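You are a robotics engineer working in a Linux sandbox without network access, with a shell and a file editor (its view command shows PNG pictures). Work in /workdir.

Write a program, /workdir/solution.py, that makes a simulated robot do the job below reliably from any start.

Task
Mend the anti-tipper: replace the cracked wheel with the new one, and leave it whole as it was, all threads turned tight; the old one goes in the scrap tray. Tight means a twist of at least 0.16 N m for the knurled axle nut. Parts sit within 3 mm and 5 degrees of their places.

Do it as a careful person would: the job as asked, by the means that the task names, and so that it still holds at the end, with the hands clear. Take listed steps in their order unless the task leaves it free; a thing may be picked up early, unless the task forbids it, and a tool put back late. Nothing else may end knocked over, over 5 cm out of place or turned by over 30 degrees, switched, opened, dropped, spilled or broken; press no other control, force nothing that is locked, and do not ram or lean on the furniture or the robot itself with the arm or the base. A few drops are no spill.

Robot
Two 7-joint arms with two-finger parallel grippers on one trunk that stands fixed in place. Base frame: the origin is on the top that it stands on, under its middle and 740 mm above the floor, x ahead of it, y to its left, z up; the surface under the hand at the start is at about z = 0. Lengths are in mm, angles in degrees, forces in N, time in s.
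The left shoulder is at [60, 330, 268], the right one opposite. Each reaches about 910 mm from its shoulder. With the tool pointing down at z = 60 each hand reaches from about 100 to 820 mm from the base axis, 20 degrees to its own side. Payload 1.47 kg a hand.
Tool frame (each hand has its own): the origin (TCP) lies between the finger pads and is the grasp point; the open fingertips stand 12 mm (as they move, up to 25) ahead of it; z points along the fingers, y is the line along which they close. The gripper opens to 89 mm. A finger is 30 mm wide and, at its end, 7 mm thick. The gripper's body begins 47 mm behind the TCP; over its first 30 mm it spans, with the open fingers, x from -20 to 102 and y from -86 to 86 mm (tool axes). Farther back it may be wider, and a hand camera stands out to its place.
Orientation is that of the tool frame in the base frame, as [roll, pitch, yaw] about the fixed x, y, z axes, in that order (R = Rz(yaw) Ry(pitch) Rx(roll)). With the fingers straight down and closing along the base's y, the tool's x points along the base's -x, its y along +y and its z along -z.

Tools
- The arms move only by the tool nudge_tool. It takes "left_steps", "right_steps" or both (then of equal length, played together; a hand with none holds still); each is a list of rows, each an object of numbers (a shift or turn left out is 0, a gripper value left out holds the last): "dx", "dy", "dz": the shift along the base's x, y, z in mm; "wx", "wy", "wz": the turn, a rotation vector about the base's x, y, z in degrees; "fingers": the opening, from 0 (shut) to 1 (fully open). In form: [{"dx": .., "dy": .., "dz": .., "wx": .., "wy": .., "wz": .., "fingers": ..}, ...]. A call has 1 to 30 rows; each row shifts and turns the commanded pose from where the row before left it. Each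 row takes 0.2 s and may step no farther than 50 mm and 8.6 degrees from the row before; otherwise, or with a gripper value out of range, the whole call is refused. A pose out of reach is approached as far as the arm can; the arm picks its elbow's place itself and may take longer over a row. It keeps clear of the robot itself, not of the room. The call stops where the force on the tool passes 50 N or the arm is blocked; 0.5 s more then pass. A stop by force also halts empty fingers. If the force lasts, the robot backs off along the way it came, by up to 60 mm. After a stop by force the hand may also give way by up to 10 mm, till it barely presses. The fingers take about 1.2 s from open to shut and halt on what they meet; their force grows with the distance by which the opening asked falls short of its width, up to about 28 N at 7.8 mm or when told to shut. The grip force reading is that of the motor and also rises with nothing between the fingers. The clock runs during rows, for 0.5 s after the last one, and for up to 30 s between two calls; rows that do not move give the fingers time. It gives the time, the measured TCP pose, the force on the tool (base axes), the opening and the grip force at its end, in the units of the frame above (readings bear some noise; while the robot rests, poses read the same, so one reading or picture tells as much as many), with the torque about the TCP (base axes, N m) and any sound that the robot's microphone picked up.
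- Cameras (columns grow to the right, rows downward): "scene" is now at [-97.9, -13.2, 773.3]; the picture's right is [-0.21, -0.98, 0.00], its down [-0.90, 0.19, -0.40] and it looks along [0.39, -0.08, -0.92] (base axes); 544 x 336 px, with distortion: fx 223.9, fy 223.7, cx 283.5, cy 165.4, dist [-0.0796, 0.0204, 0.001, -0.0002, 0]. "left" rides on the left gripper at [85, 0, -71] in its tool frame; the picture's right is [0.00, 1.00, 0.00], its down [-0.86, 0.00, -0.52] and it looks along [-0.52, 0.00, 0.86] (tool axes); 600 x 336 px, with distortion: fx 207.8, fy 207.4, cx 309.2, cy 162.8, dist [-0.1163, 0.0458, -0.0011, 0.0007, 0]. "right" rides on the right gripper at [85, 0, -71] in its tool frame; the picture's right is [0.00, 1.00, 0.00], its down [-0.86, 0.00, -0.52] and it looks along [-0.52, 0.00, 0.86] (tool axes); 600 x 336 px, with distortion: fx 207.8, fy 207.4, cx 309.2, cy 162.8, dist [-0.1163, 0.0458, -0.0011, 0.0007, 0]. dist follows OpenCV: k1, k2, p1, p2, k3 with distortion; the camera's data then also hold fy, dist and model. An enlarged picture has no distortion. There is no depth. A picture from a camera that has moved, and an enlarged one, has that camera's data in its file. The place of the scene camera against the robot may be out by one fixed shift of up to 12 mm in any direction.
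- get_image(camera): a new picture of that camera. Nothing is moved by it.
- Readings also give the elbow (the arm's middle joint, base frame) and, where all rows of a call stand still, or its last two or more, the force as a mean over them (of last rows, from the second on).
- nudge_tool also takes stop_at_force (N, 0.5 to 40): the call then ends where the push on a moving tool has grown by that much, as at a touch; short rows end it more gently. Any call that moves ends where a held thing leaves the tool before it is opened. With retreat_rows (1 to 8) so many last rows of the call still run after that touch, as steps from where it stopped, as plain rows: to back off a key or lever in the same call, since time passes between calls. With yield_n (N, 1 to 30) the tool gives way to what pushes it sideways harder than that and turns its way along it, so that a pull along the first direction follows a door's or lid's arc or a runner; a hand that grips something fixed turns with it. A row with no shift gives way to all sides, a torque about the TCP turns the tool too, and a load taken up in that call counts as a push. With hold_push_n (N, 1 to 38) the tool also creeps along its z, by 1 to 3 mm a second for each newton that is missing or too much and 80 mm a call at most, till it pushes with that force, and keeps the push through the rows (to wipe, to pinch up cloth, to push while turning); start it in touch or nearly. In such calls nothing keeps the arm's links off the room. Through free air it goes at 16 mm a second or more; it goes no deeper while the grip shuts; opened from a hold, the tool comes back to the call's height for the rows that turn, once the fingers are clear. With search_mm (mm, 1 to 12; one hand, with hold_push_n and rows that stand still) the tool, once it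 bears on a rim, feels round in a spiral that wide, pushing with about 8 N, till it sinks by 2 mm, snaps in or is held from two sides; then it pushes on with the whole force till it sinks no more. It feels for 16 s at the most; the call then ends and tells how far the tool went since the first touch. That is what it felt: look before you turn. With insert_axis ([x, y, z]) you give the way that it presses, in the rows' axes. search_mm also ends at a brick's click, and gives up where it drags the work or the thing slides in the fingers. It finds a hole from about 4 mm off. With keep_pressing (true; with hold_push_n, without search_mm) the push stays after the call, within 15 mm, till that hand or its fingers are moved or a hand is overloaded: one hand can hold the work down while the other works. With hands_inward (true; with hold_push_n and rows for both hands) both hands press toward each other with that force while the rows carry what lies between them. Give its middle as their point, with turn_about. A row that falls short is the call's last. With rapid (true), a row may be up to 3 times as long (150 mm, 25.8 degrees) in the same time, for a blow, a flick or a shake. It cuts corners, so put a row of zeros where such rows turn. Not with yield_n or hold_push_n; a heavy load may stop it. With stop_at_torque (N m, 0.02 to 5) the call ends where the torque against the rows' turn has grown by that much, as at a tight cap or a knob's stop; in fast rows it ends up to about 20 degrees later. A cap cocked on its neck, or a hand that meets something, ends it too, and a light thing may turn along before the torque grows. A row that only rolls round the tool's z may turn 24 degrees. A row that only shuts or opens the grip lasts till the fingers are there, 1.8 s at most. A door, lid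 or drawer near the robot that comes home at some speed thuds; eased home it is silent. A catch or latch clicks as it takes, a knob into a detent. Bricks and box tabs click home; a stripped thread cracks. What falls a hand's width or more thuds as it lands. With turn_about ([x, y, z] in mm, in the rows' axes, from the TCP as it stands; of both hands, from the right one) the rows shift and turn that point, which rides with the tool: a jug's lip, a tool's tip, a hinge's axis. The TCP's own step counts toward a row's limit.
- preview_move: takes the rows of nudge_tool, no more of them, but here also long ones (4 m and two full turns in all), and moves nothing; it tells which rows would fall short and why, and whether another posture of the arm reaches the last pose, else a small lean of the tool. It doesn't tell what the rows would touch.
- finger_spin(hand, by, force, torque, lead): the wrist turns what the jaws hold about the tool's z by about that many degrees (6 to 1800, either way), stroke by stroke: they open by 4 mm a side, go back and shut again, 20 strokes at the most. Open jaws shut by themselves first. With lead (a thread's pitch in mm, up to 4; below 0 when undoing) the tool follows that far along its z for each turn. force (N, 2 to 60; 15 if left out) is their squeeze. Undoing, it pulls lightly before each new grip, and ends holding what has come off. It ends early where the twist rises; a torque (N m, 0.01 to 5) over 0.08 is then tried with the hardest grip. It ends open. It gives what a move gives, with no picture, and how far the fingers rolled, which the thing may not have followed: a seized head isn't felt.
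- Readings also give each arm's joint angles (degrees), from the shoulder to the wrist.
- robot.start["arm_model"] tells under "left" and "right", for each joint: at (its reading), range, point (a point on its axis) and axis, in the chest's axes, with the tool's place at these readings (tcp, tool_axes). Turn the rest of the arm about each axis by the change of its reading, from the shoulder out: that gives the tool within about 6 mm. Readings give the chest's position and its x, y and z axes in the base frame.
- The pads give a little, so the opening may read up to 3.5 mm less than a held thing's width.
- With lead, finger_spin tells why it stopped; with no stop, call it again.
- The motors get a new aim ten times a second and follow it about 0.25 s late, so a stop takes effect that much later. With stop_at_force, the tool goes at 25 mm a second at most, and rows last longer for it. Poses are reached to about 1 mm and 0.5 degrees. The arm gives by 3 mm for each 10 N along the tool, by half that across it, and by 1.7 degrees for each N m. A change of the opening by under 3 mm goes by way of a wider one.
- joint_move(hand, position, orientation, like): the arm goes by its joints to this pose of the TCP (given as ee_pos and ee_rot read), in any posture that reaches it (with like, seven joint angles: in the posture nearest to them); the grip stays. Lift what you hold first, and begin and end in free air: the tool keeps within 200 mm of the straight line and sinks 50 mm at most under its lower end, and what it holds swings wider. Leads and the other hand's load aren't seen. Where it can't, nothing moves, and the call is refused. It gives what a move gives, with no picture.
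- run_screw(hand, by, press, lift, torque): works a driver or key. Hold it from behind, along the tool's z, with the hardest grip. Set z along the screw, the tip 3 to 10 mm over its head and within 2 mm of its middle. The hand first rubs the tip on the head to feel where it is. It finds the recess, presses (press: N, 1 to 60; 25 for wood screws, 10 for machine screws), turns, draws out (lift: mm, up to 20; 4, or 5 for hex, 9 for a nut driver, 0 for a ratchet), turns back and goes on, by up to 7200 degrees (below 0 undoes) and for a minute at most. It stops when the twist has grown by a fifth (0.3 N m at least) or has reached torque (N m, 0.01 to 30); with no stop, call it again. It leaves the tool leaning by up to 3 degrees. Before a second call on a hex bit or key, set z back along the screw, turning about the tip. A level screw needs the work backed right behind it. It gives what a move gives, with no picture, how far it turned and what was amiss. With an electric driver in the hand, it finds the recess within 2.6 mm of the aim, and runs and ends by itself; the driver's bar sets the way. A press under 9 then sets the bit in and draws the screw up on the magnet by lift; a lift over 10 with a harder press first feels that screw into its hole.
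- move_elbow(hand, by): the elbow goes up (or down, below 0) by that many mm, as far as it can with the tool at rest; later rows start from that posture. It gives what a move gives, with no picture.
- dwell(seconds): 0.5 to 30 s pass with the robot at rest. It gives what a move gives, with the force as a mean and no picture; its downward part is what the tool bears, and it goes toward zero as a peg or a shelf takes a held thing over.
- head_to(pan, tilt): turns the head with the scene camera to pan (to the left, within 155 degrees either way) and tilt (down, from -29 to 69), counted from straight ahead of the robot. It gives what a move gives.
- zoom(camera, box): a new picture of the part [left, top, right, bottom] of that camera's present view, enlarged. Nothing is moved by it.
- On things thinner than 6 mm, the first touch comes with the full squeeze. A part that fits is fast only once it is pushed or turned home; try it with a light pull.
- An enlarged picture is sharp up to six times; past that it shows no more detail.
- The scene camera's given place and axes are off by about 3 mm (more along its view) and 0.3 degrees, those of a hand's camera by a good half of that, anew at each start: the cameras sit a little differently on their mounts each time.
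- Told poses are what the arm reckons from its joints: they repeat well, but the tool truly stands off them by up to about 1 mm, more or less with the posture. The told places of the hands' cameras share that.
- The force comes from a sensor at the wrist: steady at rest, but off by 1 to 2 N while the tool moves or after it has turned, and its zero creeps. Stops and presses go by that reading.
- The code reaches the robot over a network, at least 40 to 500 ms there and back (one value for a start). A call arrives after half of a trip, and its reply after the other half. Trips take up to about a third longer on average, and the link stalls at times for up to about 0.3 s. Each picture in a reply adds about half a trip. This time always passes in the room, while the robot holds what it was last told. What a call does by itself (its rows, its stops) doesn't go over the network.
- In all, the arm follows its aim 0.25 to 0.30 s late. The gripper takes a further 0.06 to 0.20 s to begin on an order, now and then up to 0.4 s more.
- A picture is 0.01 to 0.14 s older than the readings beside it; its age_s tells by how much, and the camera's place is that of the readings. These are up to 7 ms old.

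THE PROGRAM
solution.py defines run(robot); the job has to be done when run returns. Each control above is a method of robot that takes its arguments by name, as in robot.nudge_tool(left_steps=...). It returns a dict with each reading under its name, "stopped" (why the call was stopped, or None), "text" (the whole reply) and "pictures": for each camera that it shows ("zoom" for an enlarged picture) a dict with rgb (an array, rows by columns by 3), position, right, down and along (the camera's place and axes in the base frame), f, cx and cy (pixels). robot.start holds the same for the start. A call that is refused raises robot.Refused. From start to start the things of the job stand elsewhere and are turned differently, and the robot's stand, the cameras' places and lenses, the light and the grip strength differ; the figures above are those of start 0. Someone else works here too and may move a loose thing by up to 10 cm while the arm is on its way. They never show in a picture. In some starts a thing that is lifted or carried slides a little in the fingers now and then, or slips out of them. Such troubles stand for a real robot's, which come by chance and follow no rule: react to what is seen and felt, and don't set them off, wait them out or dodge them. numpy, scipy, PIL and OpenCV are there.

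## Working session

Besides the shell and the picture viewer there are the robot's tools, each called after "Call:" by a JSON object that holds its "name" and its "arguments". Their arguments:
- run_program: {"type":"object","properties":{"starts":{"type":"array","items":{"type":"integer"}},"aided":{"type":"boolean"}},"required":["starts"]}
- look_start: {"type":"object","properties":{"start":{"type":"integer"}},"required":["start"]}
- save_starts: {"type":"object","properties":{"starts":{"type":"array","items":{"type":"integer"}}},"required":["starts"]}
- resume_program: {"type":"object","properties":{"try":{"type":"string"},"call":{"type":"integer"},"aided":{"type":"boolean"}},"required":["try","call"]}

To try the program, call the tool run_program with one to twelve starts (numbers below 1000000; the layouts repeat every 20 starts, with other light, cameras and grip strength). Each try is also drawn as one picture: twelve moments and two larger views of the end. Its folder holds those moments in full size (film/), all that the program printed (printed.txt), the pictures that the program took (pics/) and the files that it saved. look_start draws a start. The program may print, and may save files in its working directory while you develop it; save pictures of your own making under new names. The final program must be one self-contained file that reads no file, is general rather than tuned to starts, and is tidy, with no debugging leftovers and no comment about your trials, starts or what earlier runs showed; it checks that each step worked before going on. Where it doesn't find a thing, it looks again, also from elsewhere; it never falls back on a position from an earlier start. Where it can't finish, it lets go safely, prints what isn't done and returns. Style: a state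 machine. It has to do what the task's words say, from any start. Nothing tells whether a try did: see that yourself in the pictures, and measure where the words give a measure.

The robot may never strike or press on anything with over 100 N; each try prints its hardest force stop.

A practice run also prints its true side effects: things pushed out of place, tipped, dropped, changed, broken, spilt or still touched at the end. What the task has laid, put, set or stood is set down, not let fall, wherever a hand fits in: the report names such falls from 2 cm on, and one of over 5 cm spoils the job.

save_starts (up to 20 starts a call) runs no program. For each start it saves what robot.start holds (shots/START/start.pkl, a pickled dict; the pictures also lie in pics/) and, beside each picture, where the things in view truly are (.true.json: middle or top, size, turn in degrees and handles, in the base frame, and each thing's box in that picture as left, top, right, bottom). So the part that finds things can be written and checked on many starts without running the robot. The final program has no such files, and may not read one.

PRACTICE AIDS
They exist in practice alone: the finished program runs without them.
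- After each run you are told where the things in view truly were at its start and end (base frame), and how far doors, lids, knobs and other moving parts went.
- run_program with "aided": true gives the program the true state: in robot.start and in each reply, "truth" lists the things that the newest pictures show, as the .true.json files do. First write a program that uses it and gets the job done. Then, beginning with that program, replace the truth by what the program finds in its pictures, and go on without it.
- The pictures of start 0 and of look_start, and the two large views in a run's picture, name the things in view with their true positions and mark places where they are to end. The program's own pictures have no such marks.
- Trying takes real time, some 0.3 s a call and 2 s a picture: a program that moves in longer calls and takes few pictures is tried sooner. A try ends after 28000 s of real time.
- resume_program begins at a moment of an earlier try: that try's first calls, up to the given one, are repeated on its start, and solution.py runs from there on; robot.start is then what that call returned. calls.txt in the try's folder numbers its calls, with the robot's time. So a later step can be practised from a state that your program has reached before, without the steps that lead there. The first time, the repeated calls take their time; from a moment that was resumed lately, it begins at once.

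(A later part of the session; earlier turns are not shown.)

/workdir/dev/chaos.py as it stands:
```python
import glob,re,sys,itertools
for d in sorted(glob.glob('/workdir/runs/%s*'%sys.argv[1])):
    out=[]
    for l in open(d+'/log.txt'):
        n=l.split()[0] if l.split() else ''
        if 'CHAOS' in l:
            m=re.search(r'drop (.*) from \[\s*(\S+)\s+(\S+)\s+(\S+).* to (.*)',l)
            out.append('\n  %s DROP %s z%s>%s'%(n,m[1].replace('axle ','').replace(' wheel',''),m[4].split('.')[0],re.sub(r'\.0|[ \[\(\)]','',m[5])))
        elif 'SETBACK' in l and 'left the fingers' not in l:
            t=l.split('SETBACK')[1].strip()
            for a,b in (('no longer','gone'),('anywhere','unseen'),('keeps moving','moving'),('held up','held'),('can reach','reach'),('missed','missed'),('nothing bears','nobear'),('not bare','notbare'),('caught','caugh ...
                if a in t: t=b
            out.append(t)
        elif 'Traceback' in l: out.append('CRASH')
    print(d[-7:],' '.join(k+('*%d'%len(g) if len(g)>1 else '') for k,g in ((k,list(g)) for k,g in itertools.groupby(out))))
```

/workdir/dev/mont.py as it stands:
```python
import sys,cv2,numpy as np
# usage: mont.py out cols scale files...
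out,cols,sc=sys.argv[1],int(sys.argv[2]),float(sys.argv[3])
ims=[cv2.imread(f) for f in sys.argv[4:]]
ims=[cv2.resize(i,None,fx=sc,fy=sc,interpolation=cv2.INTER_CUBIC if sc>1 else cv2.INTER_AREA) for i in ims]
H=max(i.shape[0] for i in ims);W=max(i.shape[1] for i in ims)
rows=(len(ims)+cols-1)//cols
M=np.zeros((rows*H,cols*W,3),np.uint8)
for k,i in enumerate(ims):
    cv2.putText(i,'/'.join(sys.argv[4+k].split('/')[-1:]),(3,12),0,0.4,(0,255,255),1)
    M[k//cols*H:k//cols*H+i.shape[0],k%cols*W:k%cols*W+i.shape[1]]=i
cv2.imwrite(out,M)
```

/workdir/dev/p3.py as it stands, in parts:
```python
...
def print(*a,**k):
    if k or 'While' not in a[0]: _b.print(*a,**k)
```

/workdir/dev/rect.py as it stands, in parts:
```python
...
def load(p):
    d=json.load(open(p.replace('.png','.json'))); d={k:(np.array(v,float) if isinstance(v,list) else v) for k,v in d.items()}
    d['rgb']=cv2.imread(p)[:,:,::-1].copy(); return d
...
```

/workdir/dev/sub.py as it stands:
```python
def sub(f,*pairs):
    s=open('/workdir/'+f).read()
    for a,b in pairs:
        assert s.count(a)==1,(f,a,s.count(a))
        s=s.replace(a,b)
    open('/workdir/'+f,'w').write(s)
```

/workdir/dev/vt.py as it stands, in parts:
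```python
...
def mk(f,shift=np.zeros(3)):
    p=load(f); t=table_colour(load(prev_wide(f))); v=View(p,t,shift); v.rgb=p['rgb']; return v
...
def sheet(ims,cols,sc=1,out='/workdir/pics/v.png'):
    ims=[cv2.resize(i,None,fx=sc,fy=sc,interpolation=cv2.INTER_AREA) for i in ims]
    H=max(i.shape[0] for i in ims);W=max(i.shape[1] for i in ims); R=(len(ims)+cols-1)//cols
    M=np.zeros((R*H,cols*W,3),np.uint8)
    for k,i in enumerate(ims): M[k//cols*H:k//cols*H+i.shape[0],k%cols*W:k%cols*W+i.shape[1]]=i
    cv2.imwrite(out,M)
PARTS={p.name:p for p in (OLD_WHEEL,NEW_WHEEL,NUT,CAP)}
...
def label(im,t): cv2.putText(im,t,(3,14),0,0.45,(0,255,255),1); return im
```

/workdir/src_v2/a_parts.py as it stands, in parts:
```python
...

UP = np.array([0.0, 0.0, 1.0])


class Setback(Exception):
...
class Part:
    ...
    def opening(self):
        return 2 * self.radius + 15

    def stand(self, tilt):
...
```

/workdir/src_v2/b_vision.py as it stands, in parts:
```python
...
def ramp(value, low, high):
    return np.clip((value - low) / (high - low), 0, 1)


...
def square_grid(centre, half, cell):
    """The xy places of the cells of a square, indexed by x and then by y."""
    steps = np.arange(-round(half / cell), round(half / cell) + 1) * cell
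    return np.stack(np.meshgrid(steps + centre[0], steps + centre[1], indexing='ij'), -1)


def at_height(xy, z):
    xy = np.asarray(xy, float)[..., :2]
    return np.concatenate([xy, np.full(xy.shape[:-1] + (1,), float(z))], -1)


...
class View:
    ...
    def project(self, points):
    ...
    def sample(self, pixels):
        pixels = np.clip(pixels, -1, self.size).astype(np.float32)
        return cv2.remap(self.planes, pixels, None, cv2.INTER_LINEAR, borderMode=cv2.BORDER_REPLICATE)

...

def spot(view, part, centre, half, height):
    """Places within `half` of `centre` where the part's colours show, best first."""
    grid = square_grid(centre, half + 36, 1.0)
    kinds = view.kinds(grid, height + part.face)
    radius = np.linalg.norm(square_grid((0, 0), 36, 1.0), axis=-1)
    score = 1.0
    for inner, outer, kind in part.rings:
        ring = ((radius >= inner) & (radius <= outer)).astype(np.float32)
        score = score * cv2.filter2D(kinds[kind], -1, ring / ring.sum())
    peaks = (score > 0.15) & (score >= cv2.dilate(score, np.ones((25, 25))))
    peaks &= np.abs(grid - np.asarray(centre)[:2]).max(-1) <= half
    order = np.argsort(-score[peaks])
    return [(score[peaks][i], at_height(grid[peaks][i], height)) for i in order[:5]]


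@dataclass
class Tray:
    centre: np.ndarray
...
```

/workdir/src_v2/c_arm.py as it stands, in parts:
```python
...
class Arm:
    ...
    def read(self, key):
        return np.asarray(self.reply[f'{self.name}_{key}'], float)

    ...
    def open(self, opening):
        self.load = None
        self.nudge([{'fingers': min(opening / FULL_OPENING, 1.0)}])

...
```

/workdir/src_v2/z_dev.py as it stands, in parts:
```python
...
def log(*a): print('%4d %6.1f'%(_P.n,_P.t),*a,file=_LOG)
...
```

```bash
cd /workdir; awk '$1>=228 && $1<=242' runs/030_start36/log.txt | cut -c1-420; echo; awk '$1>=330 && $1<=338' runs/027_start2/log.txt | cut -c1-300; sed -n 1,40p dev/vt.py
```

```text
 228  517.1    rest new wheel [239.2 -23.7  11.1] tilt 0.0 b 0 m 0.98 ERR [ 0.2 -0.7  0.1] true tilt 0
 229  517.1    plan new wheel right [239.2 -23.7  25.1   0.    0.  -75. ]  previews 1 clear 3
 233  525.3    rest new wheel [239.4 -23.8  11. ] tilt 0.0 b 0 m 0.98 ERR [ 0.4 -0.8  0. ] true tilt 0
 237  535.6    rest new wheel [239.3 -24.6  10.7] tilt 0.0 b 0 m 0.86 ERR [ 0.3 -1.6 -0.3] true tilt 0
 240  545.6    grip right new wheel [ 0. -0. 14.] 0 op 57.6 q [-33. -37. 100. 148.  61.  43.  92.] elbow [ -66. -185.  495.]
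 242  551.1    plan new wheel right [149.3  -0.6  69.    0.    0.   45. ]  previews 3 clear 6

import sys,glob,json,time
sys.path.insert(0,'/workdir/dev')
from rect import load
exec(open('/workdir/src/a_parts.py').read()+open('/workdir/src/b_vision.py').read())
np.set_printoptions(precision=2,suppress=True,linewidth=200)
def prev_wide(f):
    d=f.rsplit('/',1)[0]; L=sorted(glob.glob(d+'/*.png')); i=L.index(f)
    while 'zoom' in L[i]: i-=1
    return L[i]
def mk(f,shift=np.zeros(3)):
    p=load(f); t=table_colour(load(prev_wide(f))); v=View(p,t,shift); v.rgb=p['rgb']; return v
def draw(v,stack,pl,txt='',g=0.7):
    im=np.ascontiguousarray((255*(v.rgb[:,:,::-1]/255.)**g).astype(np.uint8))
    P,N=visible_edges(v,stack,pl)
    if len(P):
        o,c=nearest_edges(v,P,N,1.6)
        for u,oo,cc in zip(v.project(P),o,c): cv2.circle(im,(int(u[0]*16),int(u[1]*16)),10,(0,255,0) if abs(oo)<0.5 and cc>0.045 else (255,0,255),-1,cv2.LINE_AA,4)
    cv2.putText(im,txt,(3,14),0,0.45,(0,255,255),1); return im
def sheet(ims,cols,sc=1,out='/workdir/pics/v.png'):
    ims=[cv2.resize(i,None,fx=sc,fy=sc,interpolation=cv2.INTER_AREA) for i in ims]
    H=max(i.shape[0] for i in ims);W=max(i.shape[1] for i in ims); R=(len(ims)+cols-1)//cols
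    M=np.zeros((R*H,cols*W,3),np.uint8)
    for k,i in enumerate(ims): M[k//cols*H:k//cols*H+i.shape[0],k%cols*W:k%cols*W+i.shape[1]]=i
    cv2.imwrite(out,M)
PARTS={p.name:p for p in (OLD_WHEEL,NEW_WHEEL,NUT,CAP)}
def records(pats,kind=None,name=None):
    out=[]
    for pat in pats.split():
      for d in sorted(glob.glob('/workdir/runs/'+pat)):
        try: R=json.load(open(d+'/fits.json'))
        except Exception: continue
        F=[f for f in sorted(glob.glob(d+'/pics/*.png'),key=lambda f:int(f.rsplit('/',1)[1].split('_')[0])) if '/000_' not in f]
        for r in R:
            if 'kind' in r and (kind is None or r['kind']==kind) and (name is None or r['stack']==[name]): r['file']=F[r['pic']]; out.append(r)
    return out
def rview(r):
    p=load(r['file']); v=View(p,np.array(r['table'],np.float32),np.array(r['pos'])-p['position']); v.rgb=p['rgb']; return v
def crop(v,im,c,R,n=220):
    u=v.project(np.array(c)); s=v.pixels_per_mm(np.array(c))*R*2/n
    return cv2.warpAffine(im,np.array([[s,0,u[0]-s*n/2],[0,s,u[1]-s*n/2]]),(n,n),flags=cv2.INTER_CUBIC|cv2.WARP_INVERSE_MAP)
```

```bash
cd /workdir; grep -n -B8 -m1 "50 N" runs/027_start2/log.txt | cut -c1-520; echo; grep -n -B10 -m1 "50 N" runs/030_start36/log.txt | cut -c1-420; sed -n 41,80p dev/vt.py
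```

```text
88- 220  312.5    rest axle cap [ 305.2 -106.8    8.8] tilt 84.3 b -35 m 0.81 ERR [ 0.2  0.2 -0.2] true tilt 88
89- 224  318.3    rest axle cap [ 304.8 -106.6    7.7] tilt 0.0 b 0 m 0.73 ERR [-0.2  0.4 -1.3] true tilt 88
90- 225  318.3    plan axle cap right [ 304.5 -106.6   29.7    0.   -12.     0. ]  previews 2 clear -2
91- 230  326.7    rest axle cap [ 304.5 -106.9    8.8] tilt 92.0 b -36 m 0.99 ERR [-0.5  0.1 -0.2] true tilt 88
92- 231  326.7    plan axle cap right [ 304.7 -107.1   29.6    0.   -12.   143.7]  previews 1 clear -10
93- 235  333.7    rest axle cap [ 305.1 -106.5    8.8] tilt 84.9 b -35 m 0.75 ERR [ 0.1  0.5 -0.2] true tilt 88
94- 239  339.5    rest axle cap [ 305.1 -106.8    7.7] tilt 0.0 b 0 m 0.73 ERR [ 0.1  0.2 -1.3] true tilt 88
95- 240  339.5    plan axle cap right [ 304.8 -106.8   29.7    0.   -12.     0. ]  previews 2 clear -2
96: 241  342.2 nudge_tool right {} [302.4, -108.5, 62.8] [179.9, -12.0, 143.7] op 32.5 ['stops so far: 1, the hardest at 50 N', 'stopped in row 2 (right hand): the force on the tool passed its limit at 50 N (the readings are from after the stop); the commanded pose is now the measured one']

136- 314  652.7    on axle axle nut [149.5  -0.6  81.2] tilt 2.2 b 153 m 0.90 ERR [-0.5 -0.6  0.2] true tilt 0
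137- 316  700.4 finger_spin left {'by': 720, 'lead': 1.25, 'force': 30, 'torque': 0.25} [149.6, 0.5, 99.4] [179.7, -0.2, 134.8] op 42.0 ['fingers rolled: 720.0', 'strokes: 5']
138- 319  701.2    on axle axle nut [149.4  -0.5  77.3] tilt 1.2 b -43 m 0.91 ERR [-0.6 -0.5 -1.7] true tilt 0
139- 321  755.8 finger_spin left {'by': 720, 'lead': 1.25, 'force': 30, 'torque': 0.25} [149.9, 0.6, 95.2] [180.0, -0.6, 134.6] op 41.5 ['fingers rolled: 720.0', 'strokes: 5']
140- 324  756.7    on axle axle nut [149.5  -0.4  74.7] tilt 1.0 b -39 m 0.81 ERR [-0.5 -0.4 -1.3] true tilt 0
141- 326  811.1 finger_spin left {'by': 720, 'lead': 1.25, 'force': 30, 'torque': 0.25} [150.4, 0.6, 91.9] [-179.9, 0.5, 134.4] op 41.5 ['fingers rolled: 720.0', 'strokes: 5']
142- 329  812.0    on axle axle nut [149.6  -0.4  72.4] tilt 1.4 b -29 m 0.78 ERR [-0.4 -0.4 -1.6] true tilt 0
143- 331  837.7 finger_spin left {'by': 720, 'lead': 1.25, 'force': 30, 'torque': 0.25} [149.9, 0.2, 91.6] [179.9, 0.2, -122.1] op 42.0 ['fingers rolled: 53.0', 'strokes: 3', 'stopped: the twist at the wrist rose to the torque asked for']
144- 334  838.5    on axle axle nut [148.9  -0.8  73.4] tilt 2.0 b 57 m 0.82 ERR [-1.1 -0.8 -0.6] true tilt 0
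145- 336  840.1    plan axle nut left [149.3  -0.6  94.2   0.    0.  -45. ]  previews 1 clear 6
146: 337  841.3 nudge_tool left {} [171.1, -0.2, 111.4] [179.7, 0.0, -122.0] op 46.1 ['stopped in row 3 (left hand): the force on the tool passed its limit at 50 N (the readings are from after the stop); the commanded pose is now the measured one']
def raw(v,g=0.6): return np.ascontiguousarray((255*(v.rgb[:,:,::-1]/255.)**g).astype(np.uint8))
def label(im,t): cv2.putText(im,t,(3,14),0,0.45,(0,255,255),1); return im
```

```bash
cd /workdir; ls runs/030_start37 runs/030_start37/pics | head -30; python3 dev/chaos.py 030 | cut -c1-200; cat dev/rect.py | head -20
```

```text
runs/030_start37:
calls.txt
film
film.png
fits.json
log.txt
pics
printed.txt
solution.py

runs/030_start37/pics:
000_left.json
000_left.png
000_right.json
000_right.png
000_scene.json
000_scene.png
008_scene.json
008_scene.png
009_zoom.json
009_zoom.png
010_scene.json
010_scene.png
011_zoom.json
011_zoom.png
016_left.json
016_left.png
017_zoom.json
017_zoom.png
021_left.json
start24 
  51 DROP cap z154>211,-58,8],0 
  104 DROP nut z156>231,124,11],0 
  137 DROP cracked z139>204,79,15],0 
  222 DROP new z140>156,307,11],180 gone reach unseen*3 reach*2 gone held
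start29 
  56 DROP cap z140>267,48,8],0 
  102 DROP nut z139>251,76,13],55 
  147 DROP cracked z140>119,101,29],90 held*2 
  342 DROP new z110>323,91,11],180 
  419 DROP nut z140>216,64,72],1 unseen*2 reach gone unseen reach unseen
start32 
  56 DROP cap z138>244,39,8],0 
  108 DROP nut z140>None 
  142 DROP cracked z140>None 
  223 DROP new z138>None 
  350 DROP nut z140>224,-12,7],180 held*7
start33 
  49 DROP cap z131>250,-100,91],0 
  117 DROP nut z140>-95,-366,-24],117 
  151 DROP cracked z135>250,-100,55],0 
  216 DROP new z139>185,14,11],180 reach*2 unseen gone*2 reach*3
start34 
  52 DROP cap z140>164,-29,73],0 held 
  123 DROP nut z139>284,33,7],180 
  159 DROP cracked z139>80,50,11],180 held*7
start35 
  51 DROP cap z140>185,-43,9],90 
  103 DROP nut z140>201,17,7],0 
  135 DROP cracked z92>150,-100,55],0 caught 
  211 DROP new z138>150,-100,55],0 
  261 DROP nut z140>169,-54,7],0 
  384 DROP cap z90>119,76,9],88 held reach*3 held*3
start36 
  52 DROP cap z139>235,-56,9],88 
  104 DROP nut z139>257,21,7],0 
  139 DROP cracked z140>150,0,55],0 
  201 DROP new z158>239,-23,11],0 
  287 DROP nut z123>150,0,81],0 held 
  405 DROP cap z110>336,-79,9],90
start37 
  49 DROP cap z131>200,-50,91],0 
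  118 DROP nut z140>391,-21,14],90 
  150 DROP cracked z101>200,-50,55],0 caught 
  217 DROP new z142>315,-30,11],0 reach*7 held
start38 
  54 DROP cap z115>251,34,8],0 
  106 DROP nut z140>365,8,14],90 
  139 DROP cracked z100>250,-50,55],0 caught gone 
  238 DROP new z94>31,-69,29],125 reach*6
start39 
  53 DROP cap z139>229,164,9],88 
  103 DROP nut z135>250,98,92],19 
  139 DROP cracked z140>207,112,28],90 held gone*6
import sys,json,cv2,numpy as np
def load(p):
    d=json.load(open(p.replace('.png','.json'))); d={k:(np.array(v,float) if isinstance(v,list) else v) for k,v in d.items()}
    d['rgb']=cv2.imread(p)[:,:,::-1].copy(); return d
def proj(p,X):
    d=np.asarray(X,float)-p['position']; z=d@p['along']
    x,y=d@p['right']/z,d@p['down']/z
    if 'dist' in p:
        k1,k2,p1,p2,k3=p['dist']; r2=x*x+y*y; k=1+k1*r2+k2*r2*r2
        x,y=x*k+2*p1*x*y+p2*(r2+2*x*x),y*k+p1*(r2+2*y*y)+2*p2*x*y
    return np.stack([p['f']*x+p['cx'],p.get('fy',p['f'])*y+p['cy']],-1)
def plane(p,o,ex,ey,xr,yr,s):
    xs=np.arange(xr[0],xr[1],1/s); ys=np.arange(yr[1],yr[0],-1/s)
    X=np.asarray(o,float)+xs[None,:,None]*np.asarray(ex,float)+ys[:,None,None]*np.asarray(ey,float)
    uv=proj(p,X).astype(np.float32)
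    im=cv2.remap(p['rgb'],uv[...,0],uv[...,1],cv2.INTER_CUBIC)
    return im
def grid(im,xr,yr,s,step):
    im=np.ascontiguousarray(im[:,:,::-1])
    for x in range(int(np.ceil(xr[0]/step))*step,int(xr[1]),step):
```

```bash
cd /workdir; cat > dev/ds.py <<'E'
"""dataset: first survey after each forced drop, with the first survey and the one before the drop"""
import re,glob,json,pickle,sys
out=[]
for d in sorted(glob.glob('/workdir/runs/029_*')+glob.glob('/workdir/runs/030_*')):
    L=open(d+'/log.txt').read().split('\n'); F=sorted(glob.glob(d+'/pics/*.png'),key=lambda f:int(f.rsplit('/',1)[1].split('_')[0]))
    S=[F[i+1] for i,f in enumerate(F[:-1]) if 'scene' in f and 'zoom' in F[i+1]]
    num=lambda f:int(f.rsplit('/',1)[1].split('_')[0])
    axle=None
    for i,l in enumerate(L):
        m=re.search(r'calibrated \w+ \[\s*(\S+)\s+([-\d.]+)',l)
        if m: axle=[float(m[1]),float(m[2])]
        m=re.search(r'^\s*(\d+).*CHAOS drop (.*) from .* to \(\[(.*)\], (.*)\)',l)
        if m:
            n=int(m[1]); after=[f for f in S if num(f)>n]
            if not after: continue
            c=[float(x) for x in m[3].split(',')]
            if abs(c[0]-axle[0])<4 and abs(c[1]-axle[1])<4: continue
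            # a later truth, if logged soon after
            for l2 in L[i+1:i+40]:
                m2=re.search(r'rest '+m[2]+r' \[(.*?)\].*ERR \[(.*?)\] true tilt (\d+)',l2)
                if m2: c=[float(a)-float(b) for a,b in zip(m2[1].split(),m2[2].split())]; break
                if 'CHAOS' in l2: break
            out.append(dict(part=m[2],now=after[0],first=S[1],last=[f for f in S if num(f)<n][-1],true=c,tilt=float(m[4]),axle=axle))
json.dump(out,open('/workdir/dev/ds.json','w')); print(len(out))
E
python3 dev/ds.py; cat > /tmp/e1.py <<'E'
exec(open('/workdir/dev/vt.py').read())
D=json.load(open('/workdir/dev/ds.json')); ims=[]
def changes(v,b,grid,z):
    P=at_height(grid,z); c=v.sample(v.project(P))-b.sample(b.project(P))
    c[...,0]-=cv2.GaussianBlur(c[...,0],(0,0),15); c[...,0]*=0.5
    return np.linalg.norm(cv2.GaussianBlur(c,(0,0),1.5),axis=-1)
for r in D[::3][:12]:
    v,b=mk(r['now']),mk(r['last']); g=square_grid((200,0),300,1.0); c=changes(v,b,g,7)
    im=cv2.cvtColor((np.clip(c/0.4,0,1)*255).astype(np.uint8)[::-1,::-1].copy(),cv2.COLOR_GRAY2BGR)
    cv2.circle(im,(int(300-r['true'][1]),int(500-r['true'][0])),40,(0,255,0),2)
    ims.append(label(cv2.resize(im,(300,300),interpolation=cv2.INTER_AREA),r['now'][16:32]+r['part']))
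sheet(ims,4)
E
python3 /tmp/e1.py
```

```text
31
```

View /workdir/pics/v.png

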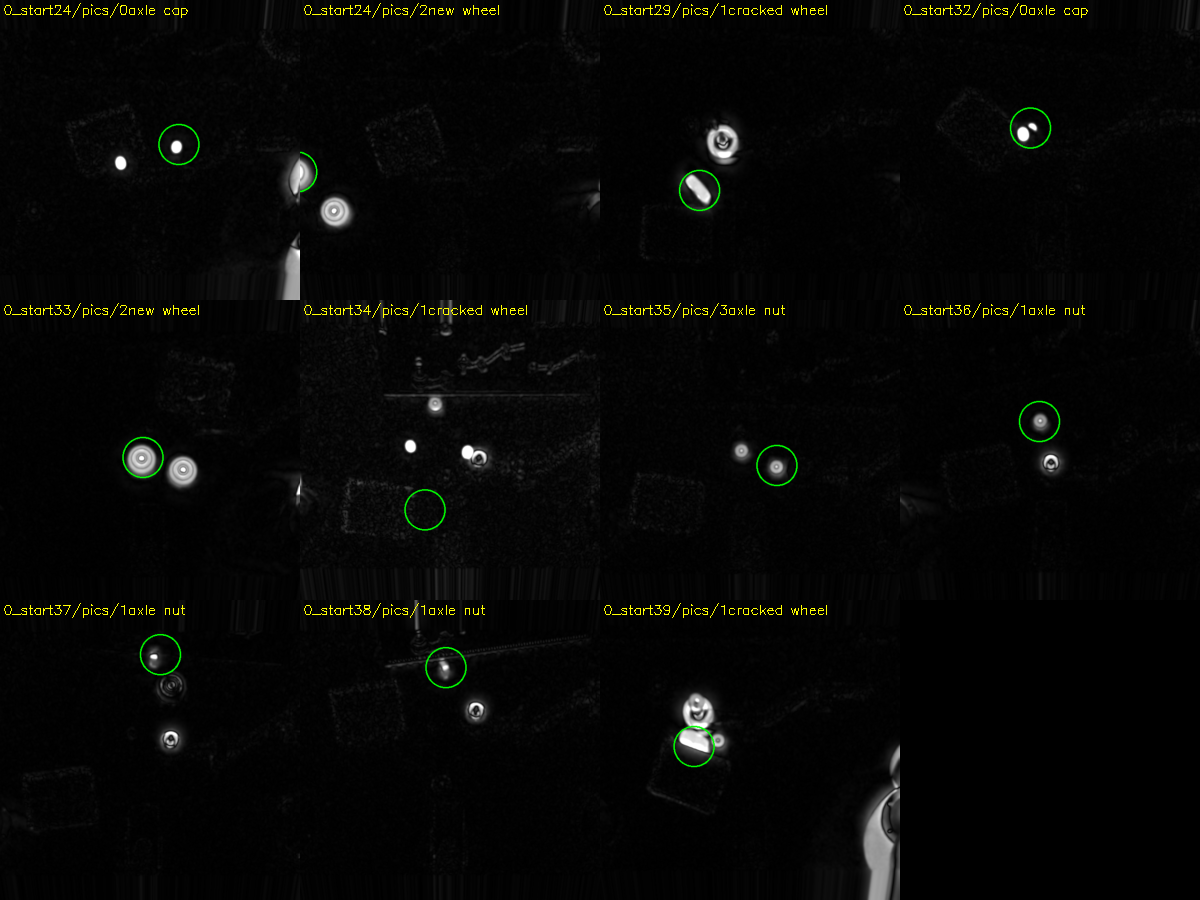

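```bash
cd /workdir; tail -12 runs/030_start38/log.txt | cut -c1-330; cat runs/030_start38/printed.txt | tail -4; ls runs/031_start42/pics | sed -n 60,110p | grep png | tr '\n' ' '
```

```text
 573  812.5 SETBACK no hand can reach the place for the new wheel
 573  812.5 > recover new wheel
 574  812.5    plan new wheel right [249.7 -49.2  69.    0.    0.   15. ]  previews 52 clear 14
 579  838.3    on axle new wheel NONE ([31.0, -69.0, 29.0], 127)
 580  838.3    plan new wheel right [249.7 -49.2  69.    0.    0.  135. ]  previews 1 clear 18
 584  845.0    on axle new wheel NONE ([31.0, -69.0, 29.0], 127)
 584  845.0 > put_on_wheel
 584  845.0 > pick_up new wheel
 588  854.6 joint_move right {} [300.2, -360.7, 350.6] [179.9, 0.0, -0.2] op 88.7 []
 590  854.6    survey tray (array([278., 160.]), 99) ([274.0, 160.0], -80.0) ('new whee', [14.0, 0.0], (71, 127)) ('axle cap', [253.0, 34.0], (2, 0)) ('cracked ', [281.0, 161.0], (6, 0))
 590  854.6    NOT SEEN axle nut {'name': 'knurled axle nut', 'centre': [365.0, 8.0, 14.0], 'size': [27.0, 27.0, 14.0], 'yaw': 23.0, 'tilt': 90, 'foot_top_z': [0.0, 28.0]}
 640  854.6 SETBACK no hand can reach the place for the new wheel
Not done: put on the new wheel; put on the nut; tighten the nut; put on the cap; check the finished work
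098_zoom.png 107_left.png 116_scene.png 117_zoom.png 124_right.png 125_zoom.png 133_right.png 136_right.png 146_scene.png 147_zoom.png 148_scene.png 149_zoom.png 154_right.png 155_zoom.png 159_right.png 160_zoom.png 164_right.png 165_zoom.png 173_right.png 174_zoom.png 180_right.png 181_zoom.png 186_scene.png 187_zoom.png 192_left.png 193_zoom.png 
```

```bash
cd /workdir; python3 dev/mont.py pics/v.png 2 1 runs/031_start42/pics/154_right.png runs/031_start42/pics/147_zoom.png runs/031_start42/pics/173_right.png runs/031_start42/pics/133_right.png
```

```text
(no output)
```

View /workdir/pics/v.png

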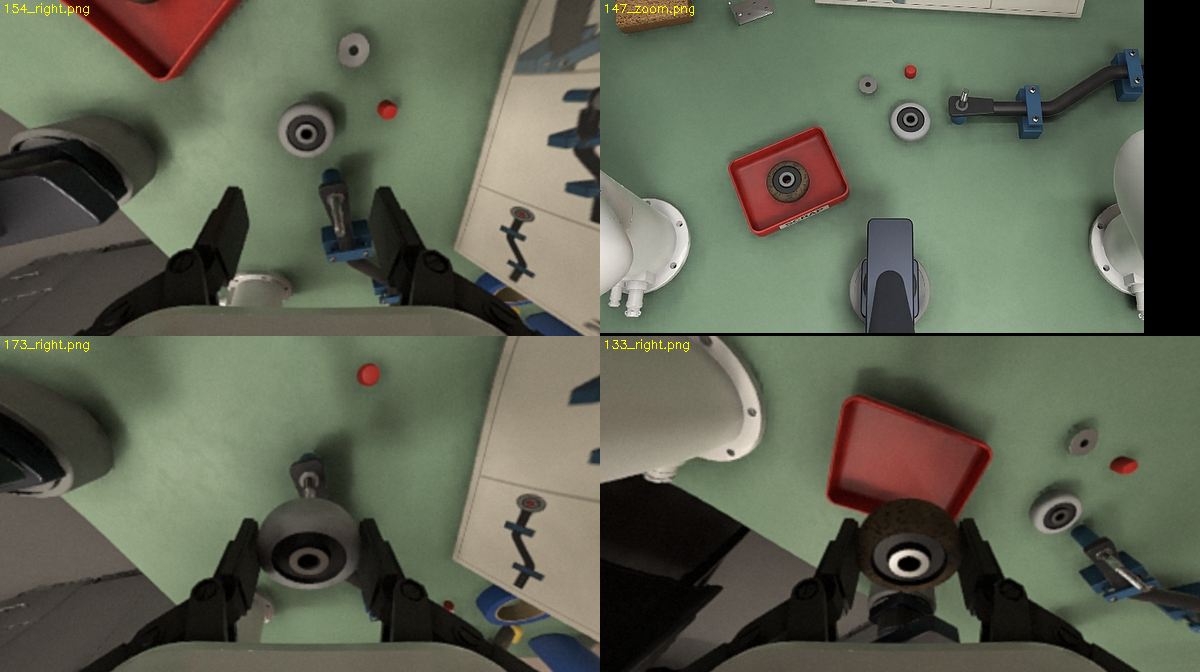

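```bash
cd /workdir; cat dev/sub.py; cat > /tmp/ed1.py <<'E'
import sys; sys.path.insert(0,'/workdir/dev')
from sub import sub
sub('src/a_parts.py',
("""        return 2 * self.radius + 15
""","""        return 2 * self.radius + SPARE_OPENING
"""),
("""UP = np.array([0.0, 0.0, 1.0])
""","""UP = np.array([0.0, 0.0, 1.0])
SPARE_OPENING = 15.0    # how much wider than a part the fingers open
"""))
s=open('/workdir/src/b_vision.py').read()
a=s.index('def spot(view'); b=s.index('@dataclass\nclass Tray')
s=s[:a].rstrip()+'''

    def changes(self, earlier, grid, z):
        """How much each cell of a level millimetre grid differs from what an earlier view showed, 0 to 1."""
        points = at_height(grid, z)
        change = self.sample(self.project(points)) - earlier.sample(earlier.project(points))
        change[..., 0] = (change[..., 0] - cv2.GaussianBlur(change[..., 0], (0, 0), 15)) / 2
        return ramp(np.linalg.norm(cv2.GaussianBlur(change, (0, 0), 1.5), axis=-1), 0.05, 0.13)


def ring_mean(cells, inner, outer):
    """For each cell of a millimetre grid, the mean over a ring round it."""
    radius = np.linalg.norm(square_grid((0, 0), outer, 1.0), axis=-1)
    ring = ((radius >= inner) & (radius <= outer)).astype(np.float32)
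    return cv2.filter2D(cells, -1, ring / ring.sum())


def spot(view, part, centre, half, height, earlier=None):
    """Places within `half` of `centre` that show the part's colours, or a thing of its size that an
    earlier view lacks; with their scores, best first."""
    grid = square_grid(centre, half + 40, 1.0)
    kinds = view.kinds(grid, height + part.face)
    colours = [ring_mean(kinds[kind], inner, outer) for inner, outer, kind in part.rings]
    score = np.prod(colours, 0)
    if earlier:
        changed = view.changes(earlier, grid, height + part.face)
        score += (ring_mean(changed * kinds['not table'], 0, 0.8 * part.radius) * (1 + 2 * colours[0])
                  * ring_mean(1 - changed, part.radius + 6, part.radius + 11) ** 2)
    peaks = (score > 0.15) & (score >= cv2.dilate(score, np.ones((25, 25))))
    peaks &= np.abs(grid - np.asarray(centre)[:2]).max(-1) <= half
    order = np.argsort(-score[peaks])
    return [(score[peaks][i], at_height(grid[peaks][i], height)) for i in order[:20]]


'''+s[b:]
open('/workdir/src/b_vision.py','w').write(s)
E
python3 /tmp/ed1.py; cat > /tmp/e2.py <<'E'
exec(open('/workdir/dev/vt.py').read())
D=json.load(open('/workdir/dev/ds.json'))
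for r in D:
    v,b=mk(r['now']),mk(r['last']); part=PARTS[r['part']]; t=np.array(r['true']); out=[]
    eye=v.position; t0=eye+(t-eye)*(part.half-eye[2])/(t[2]-eye[2])
    for e in (None,b):
        S=spot(v,part,(200,20),420,part.half,e)
        ax=np.r_[r['axle'],part.seat]; ax0=eye+(ax-eye)*(part.half-eye[2])/(ax[2]-eye[2])
        S=[(s,p) for s,p in S if np.linalg.norm(p-ax0)>14]
        T=[(i,s,np.linalg.norm(p-t0)) for i,(s,p) in enumerate(S) if np.linalg.norm(p-t0)<part.radius+4]
        F=[(s,p) for s,p in S if np.linalg.norm(p-t0)>=part.radius+4]
        out.append('%s | false %s'%('#%d %.2f d%.0f'%T[0] if T else '-- ---- --','%.2f %s'%(F[0][0],F[0][1][:2].astype(int)) if F else ''))
    print(r['now'][23:25],r['part'][:8].ljust(8),t.round().astype(int),int(r['tilt']),' || '.join(out))
E
python3 /tmp/e2.py
```

```text
def sub(f,*pairs):
    s=open('/workdir/'+f).read()
    for a,b in pairs:
        assert s.count(a)==1,(f,a,s.count(a))
        s=s.replace(a,b)
    open('/workdir/'+f,'w').write(s)
24 axle cap [211 -58   8] 0 #0 0.98 d7 | false 0.77 [ 337 -363] || #0 3.93 d7 | false 0.77 [ 337 -363]
24 axle nut [231 124  11] 0 -- ---- -- | false 0.73 [ 213 -277] || #3 0.90 d6 | false 1.76 [  96 -286]
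24 cracked  [204  79  15] 0 -- ---- -- | false 0.15 [233 143] || -- ---- -- | false 1.01 [216 126]
24 new whee [156 307  11] 180 #0 0.79 d6 | false 0.39 [6 2] || #0 2.82 d8 | false 0.59 [ 145 -317]
29 axle cap [267  48   8] 0 #0 0.99 d4 | false 0.81 [ 390 -368] || #0 3.71 d4 | false 0.81 [ 390 -368]
29 axle nut [251  76  13] 55 #12 0.41 d3 | false 0.75 [ 267 -281] || #0 2.15 d4 | false 1.09 [214  45]
29 cracked  [119 101  29] 90 -- ---- -- | false  || #0 1.01 d6 | false 
29 new whee [323  91  11] 180 -- ---- -- | false 0.92 [243 116] || -- ---- -- | false 0.92 [243 116]
29 axle nut [216  64  72] 1 -- ---- -- | false 0.75 [ 267 -282] || -- ---- -- | false 1.26 [ 46 341]
32 axle cap [244  39   8] 0 #8 0.29 d4 | false 0.79 [ 390 -372] || #0 1.27 d6 | false 0.79 [ 390 -372]
32 axle nut [224 -12   7] 180 #7 0.56 d3 | false 0.77 [ 266 -285] || #0 2.89 d3 | false 0.98 [283  55]
33 axle nut [ -95 -366  -24] 117 -- ---- -- | false 0.70 [-26 322] || -- ---- -- | false 1.11 [240  -1]
33 new whee [185  14  11] 180 #0 0.94 d8 | false 0.37 [3 2] || #0 3.49 d8 | false 0.43 [ 115 -293]
34 axle cap [164 -29  73] 0 #0 1.00 d6 | false 0.79 [441   7] || #0 2.76 d8 | false 1.09 [134 200]
34 axle nut [284  33   7] 180 #0 0.85 d5 | false 0.70 [-10 315] || #0 3.16 d6 | false 1.66 [114 297]
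34 cracked  [80 50 11] 180 -- ---- -- | false 0.20 [323 362] || -- ---- -- | false 0.43 [291  24]
35 axle cap [185 -43   9] 90 #2 1.00 d4 | false 1.00 [425 -46] || #0 3.99 d4 | false 1.00 [425 -47]
35 axle nut [201  17   7] 0 #0 1.00 d6 | false 0.71 [-23 319] || #0 3.89 d7 | false 1.31 [237  20]
35 axle nut [169 -54   7] 0 #0 1.00 d6 | false 0.71 [-22 319] || #0 3.79 d8 | false 1.29 [102 340]
35 axle cap [119  76   9] 88 -- ---- -- | false 1.00 [425 -46] || -- ---- -- | false 1.00 [425 -47]
36 axle cap [235 -56   9] 88 #0 0.94 d3 | false 0.80 [ 327 -327] || #0 3.81 d3 | false 0.80 [ 327 -327]
36 axle nut [257  21   7] 0 #0 1.00 d3 | false 0.70 [-21 319] || #0 3.79 d4 | false 1.26 [103 301]
36 new whee [239 -23  11] 0 #0 0.93 d2 | false 0.36 [ 9 -3] || #0 2.78 d3 | false 0.64 [ 96 334]
36 axle cap [336 -79   9] 90 -- ---- -- | false 0.99 [ 288 -182] || -- ---- -- | false 0.99 [ 288 -182]
37 axle nut [391 -21  14] 90 #13 0.42 d16 | false 0.70 [-26 334] || #0 1.87 d16 | false 1.37 [102 333]
37 new whee [315 -30  11] 0 #0 0.93 d16 | false 0.35 [ 3 13] || #0 1.69 d17 | false 0.56 [  80 -284]
38 axle cap [251  34   8] 0 #0 1.00 d7 | false 0.88 [ 421 -372] || #0 3.98 d7 | false 0.88 [ 421 -372]
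38 axle nut [365   8  14] 90 #5 0.54 d10 | false 0.71 [-23 324] || #0 1.82 d8 | false 1.03 [263 -60]
38 new whee [ 31 -69  29] 125 #8 0.15 d32 | false 0.87 [ 67 -59] || -- ---- -- | false 3.50 [ 67 -58]
39 axle cap [229 164   9] 88 #0 0.77 d4 | false 0.60 [ 428 -226] || #0 3.66 d4 | false 0.82 [ 114 -301]
39 cracked  [207 112  28] 90 #0 0.22 d8 | false  || #0 0.99 d9 | false 0.45 [202  72]
```

```bash
cd /workdir; python3 - <<'E'
import sys; sys.path.insert(0,'/workdir/dev')
from sub import sub
sub('dev/ds.py',("n=int(m[1]); after=[f for f in S if num(f)>n]","k=sum('survey tray' in x for x in L[:i]); after=S[k:]"),("last=[f for f in S if num(f)<n][-1]","last=S[k-1]"))
E
python3 dev/ds.py; python3 /tmp/e2.py | awk '{ if ($0 !~ /\|\| #0 [23]\./) print }'
```

```text
31
24 axle nut [231 124  11] 0 -- ---- -- | false 0.73 [ 213 -277] || #3 0.90 d6 | false 1.76 [  96 -286]
24 cracked  [204  79  15] 0 #0 0.48 d6 | false 0.15 [233 144] || #0 1.80 d8 | false 0.46 [151  51]
29 cracked  [119 101  29] 90 -- ---- -- | false  || #0 1.01 d6 | false 
29 axle nut [216  64  72] 1 #3 0.58 d5 | false 0.75 [ 267 -281] || #0 1.57 d1 | false 0.75 [ 267 -281]
32 axle cap [244  39   8] 0 #8 0.29 d4 | false 0.79 [ 390 -372] || #0 1.27 d6 | false 0.79 [ 390 -372]
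33 axle nut [ -95 -366  -24] 117 -- ---- -- | false 0.70 [-26 322] || -- ---- -- | false 1.11 [240  -1]
34 cracked  [80 50 11] 180 #0 0.41 d10 | false 0.19 [323 363] || #0 1.43 d9 | false 0.55 [ 46 216]
37 axle nut [391 -21  14] 90 #13 0.42 d16 | false 0.70 [-26 334] || #0 1.87 d16 | false 1.37 [102 333]
37 new whee [315 -30  11] 0 #0 0.93 d16 | false 0.35 [ 3 13] || #0 1.68 d17 | false 0.56 [  80 -284]
38 axle nut [365   8  14] 90 #5 0.54 d10 | false 0.71 [-23 324] || #0 1.82 d8 | false 1.03 [263 -60]
38 new whee [ 31 -69  29] 125 #1 0.22 d7 | false 0.36 [6 2] || #0 1.02 d12 | false 0.36 [6 2]
39 cracked  [207 112  28] 90 #0 0.22 d8 | false  || #0 0.98 d9 | false 0.45 [202  72]
```

```bash
cd /workdir; python3 - <<'E'
import sys; sys.path.insert(0,'/workdir/dev')
from sub import sub
sub('src/b_vision.py',("""        score += (ring_mean(changed * kinds['not table'], 0, 0.8 * part.radius) * (1 + 2 * colours[0])
                  * ring_mean(1 - changed, part.radius + 6, part.radius + 11) ** 2)
""","""        score += (ring_mean(changed * kinds['not table'], 0, 0.8 * part.radius) * (1 + 2 * colours[0])
                  * ring_mean(1 - changed, part.radius + 6, part.radius + 16) ** 2
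                  * ramp(ring_mean(kinds['table'] + kinds['red'], 0, 50), 0.1, 0.35))
"""))
E
python3 /tmp/e2.py | sed 's/.*\] \([0-9]*\) .*||/\1/' | paste - - | column -t
```

```text
bash: column: command not found
```

```bash
cd /workdir; python3 /tmp/e2.py | sed -E 's/^(.{11}).*\|\|/\1/' | paste - -
```

```text
24 axle cap #0 3.93 d7 | false 0.77 [ 337 -363]	24 axle nut #1 1.63 d8 | false 1.73 [  96 -286]
24 cracked  #0 1.96 d8 | false 0.51 [151  50]	24 new whee #0 3.22 d6 | false 0.60 [ 148 -318]
29 axle cap #0 3.51 d4 | false 0.81 [ 390 -368]	29 axle nut #0 2.20 d5 | false 0.82 [ 107 -303]
29 cracked  #0 1.03 d9 | false 0.48 [203  50]	29 new whee #0 3.38 d5 | false 0.37 [8 1]
29 axle nut #0 1.75 d5 | false 0.75 [ 267 -281]	32 axle cap #0 1.25 d6 | false 0.79 [ 390 -372]
32 axle nut #0 2.89 d3 | false 1.05 [283  55]	33 axle nut -- ---- -- | false 1.22 [244  -1]
33 new whee #0 3.67 d8 | false 0.43 [ 115 -293]	34 axle cap #0 2.83 d8 | false 1.09 [134 200]
34 axle nut #0 3.42 d6 | false 1.62 [114 297]	34 cracked  #0 1.42 d8 | false 0.59 [ 46 216]
35 axle cap #0 3.99 d4 | false 1.00 [425 -47]	35 axle nut #0 3.81 d7 | false 1.26 [237  20]
35 axle nut #0 3.89 d7 | false 0.95 [108 342]	35 axle cap #0 3.77 d5 | false 1.00 [425 -47]
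36 axle cap #0 3.81 d3 | false 0.80 [ 327 -327]	36 axle nut #0 3.81 d4 | false 1.26 [103 300]
36 new whee #0 3.05 d2 | false 0.50 [111 335]	36 axle cap #0 3.93 d3 | false 0.82 [ 327 -327]
37 axle nut #0 2.04 d16 | false 1.65 [220 -40]	37 new whee #0 1.96 d17 | false 0.54 [  78 -280]
38 axle cap #0 3.98 d7 | false 0.88 [ 421 -372]	38 axle nut #0 1.97 d8 | false 0.71 [-23 324]
38 new whee #0 1.04 d12 | false 0.36 [6 2]	39 axle cap #0 3.70 d4 | false 0.85 [ 114 -300]
39 cracked  #0 1.01 d8 | false 0.44 [202  76]	
```

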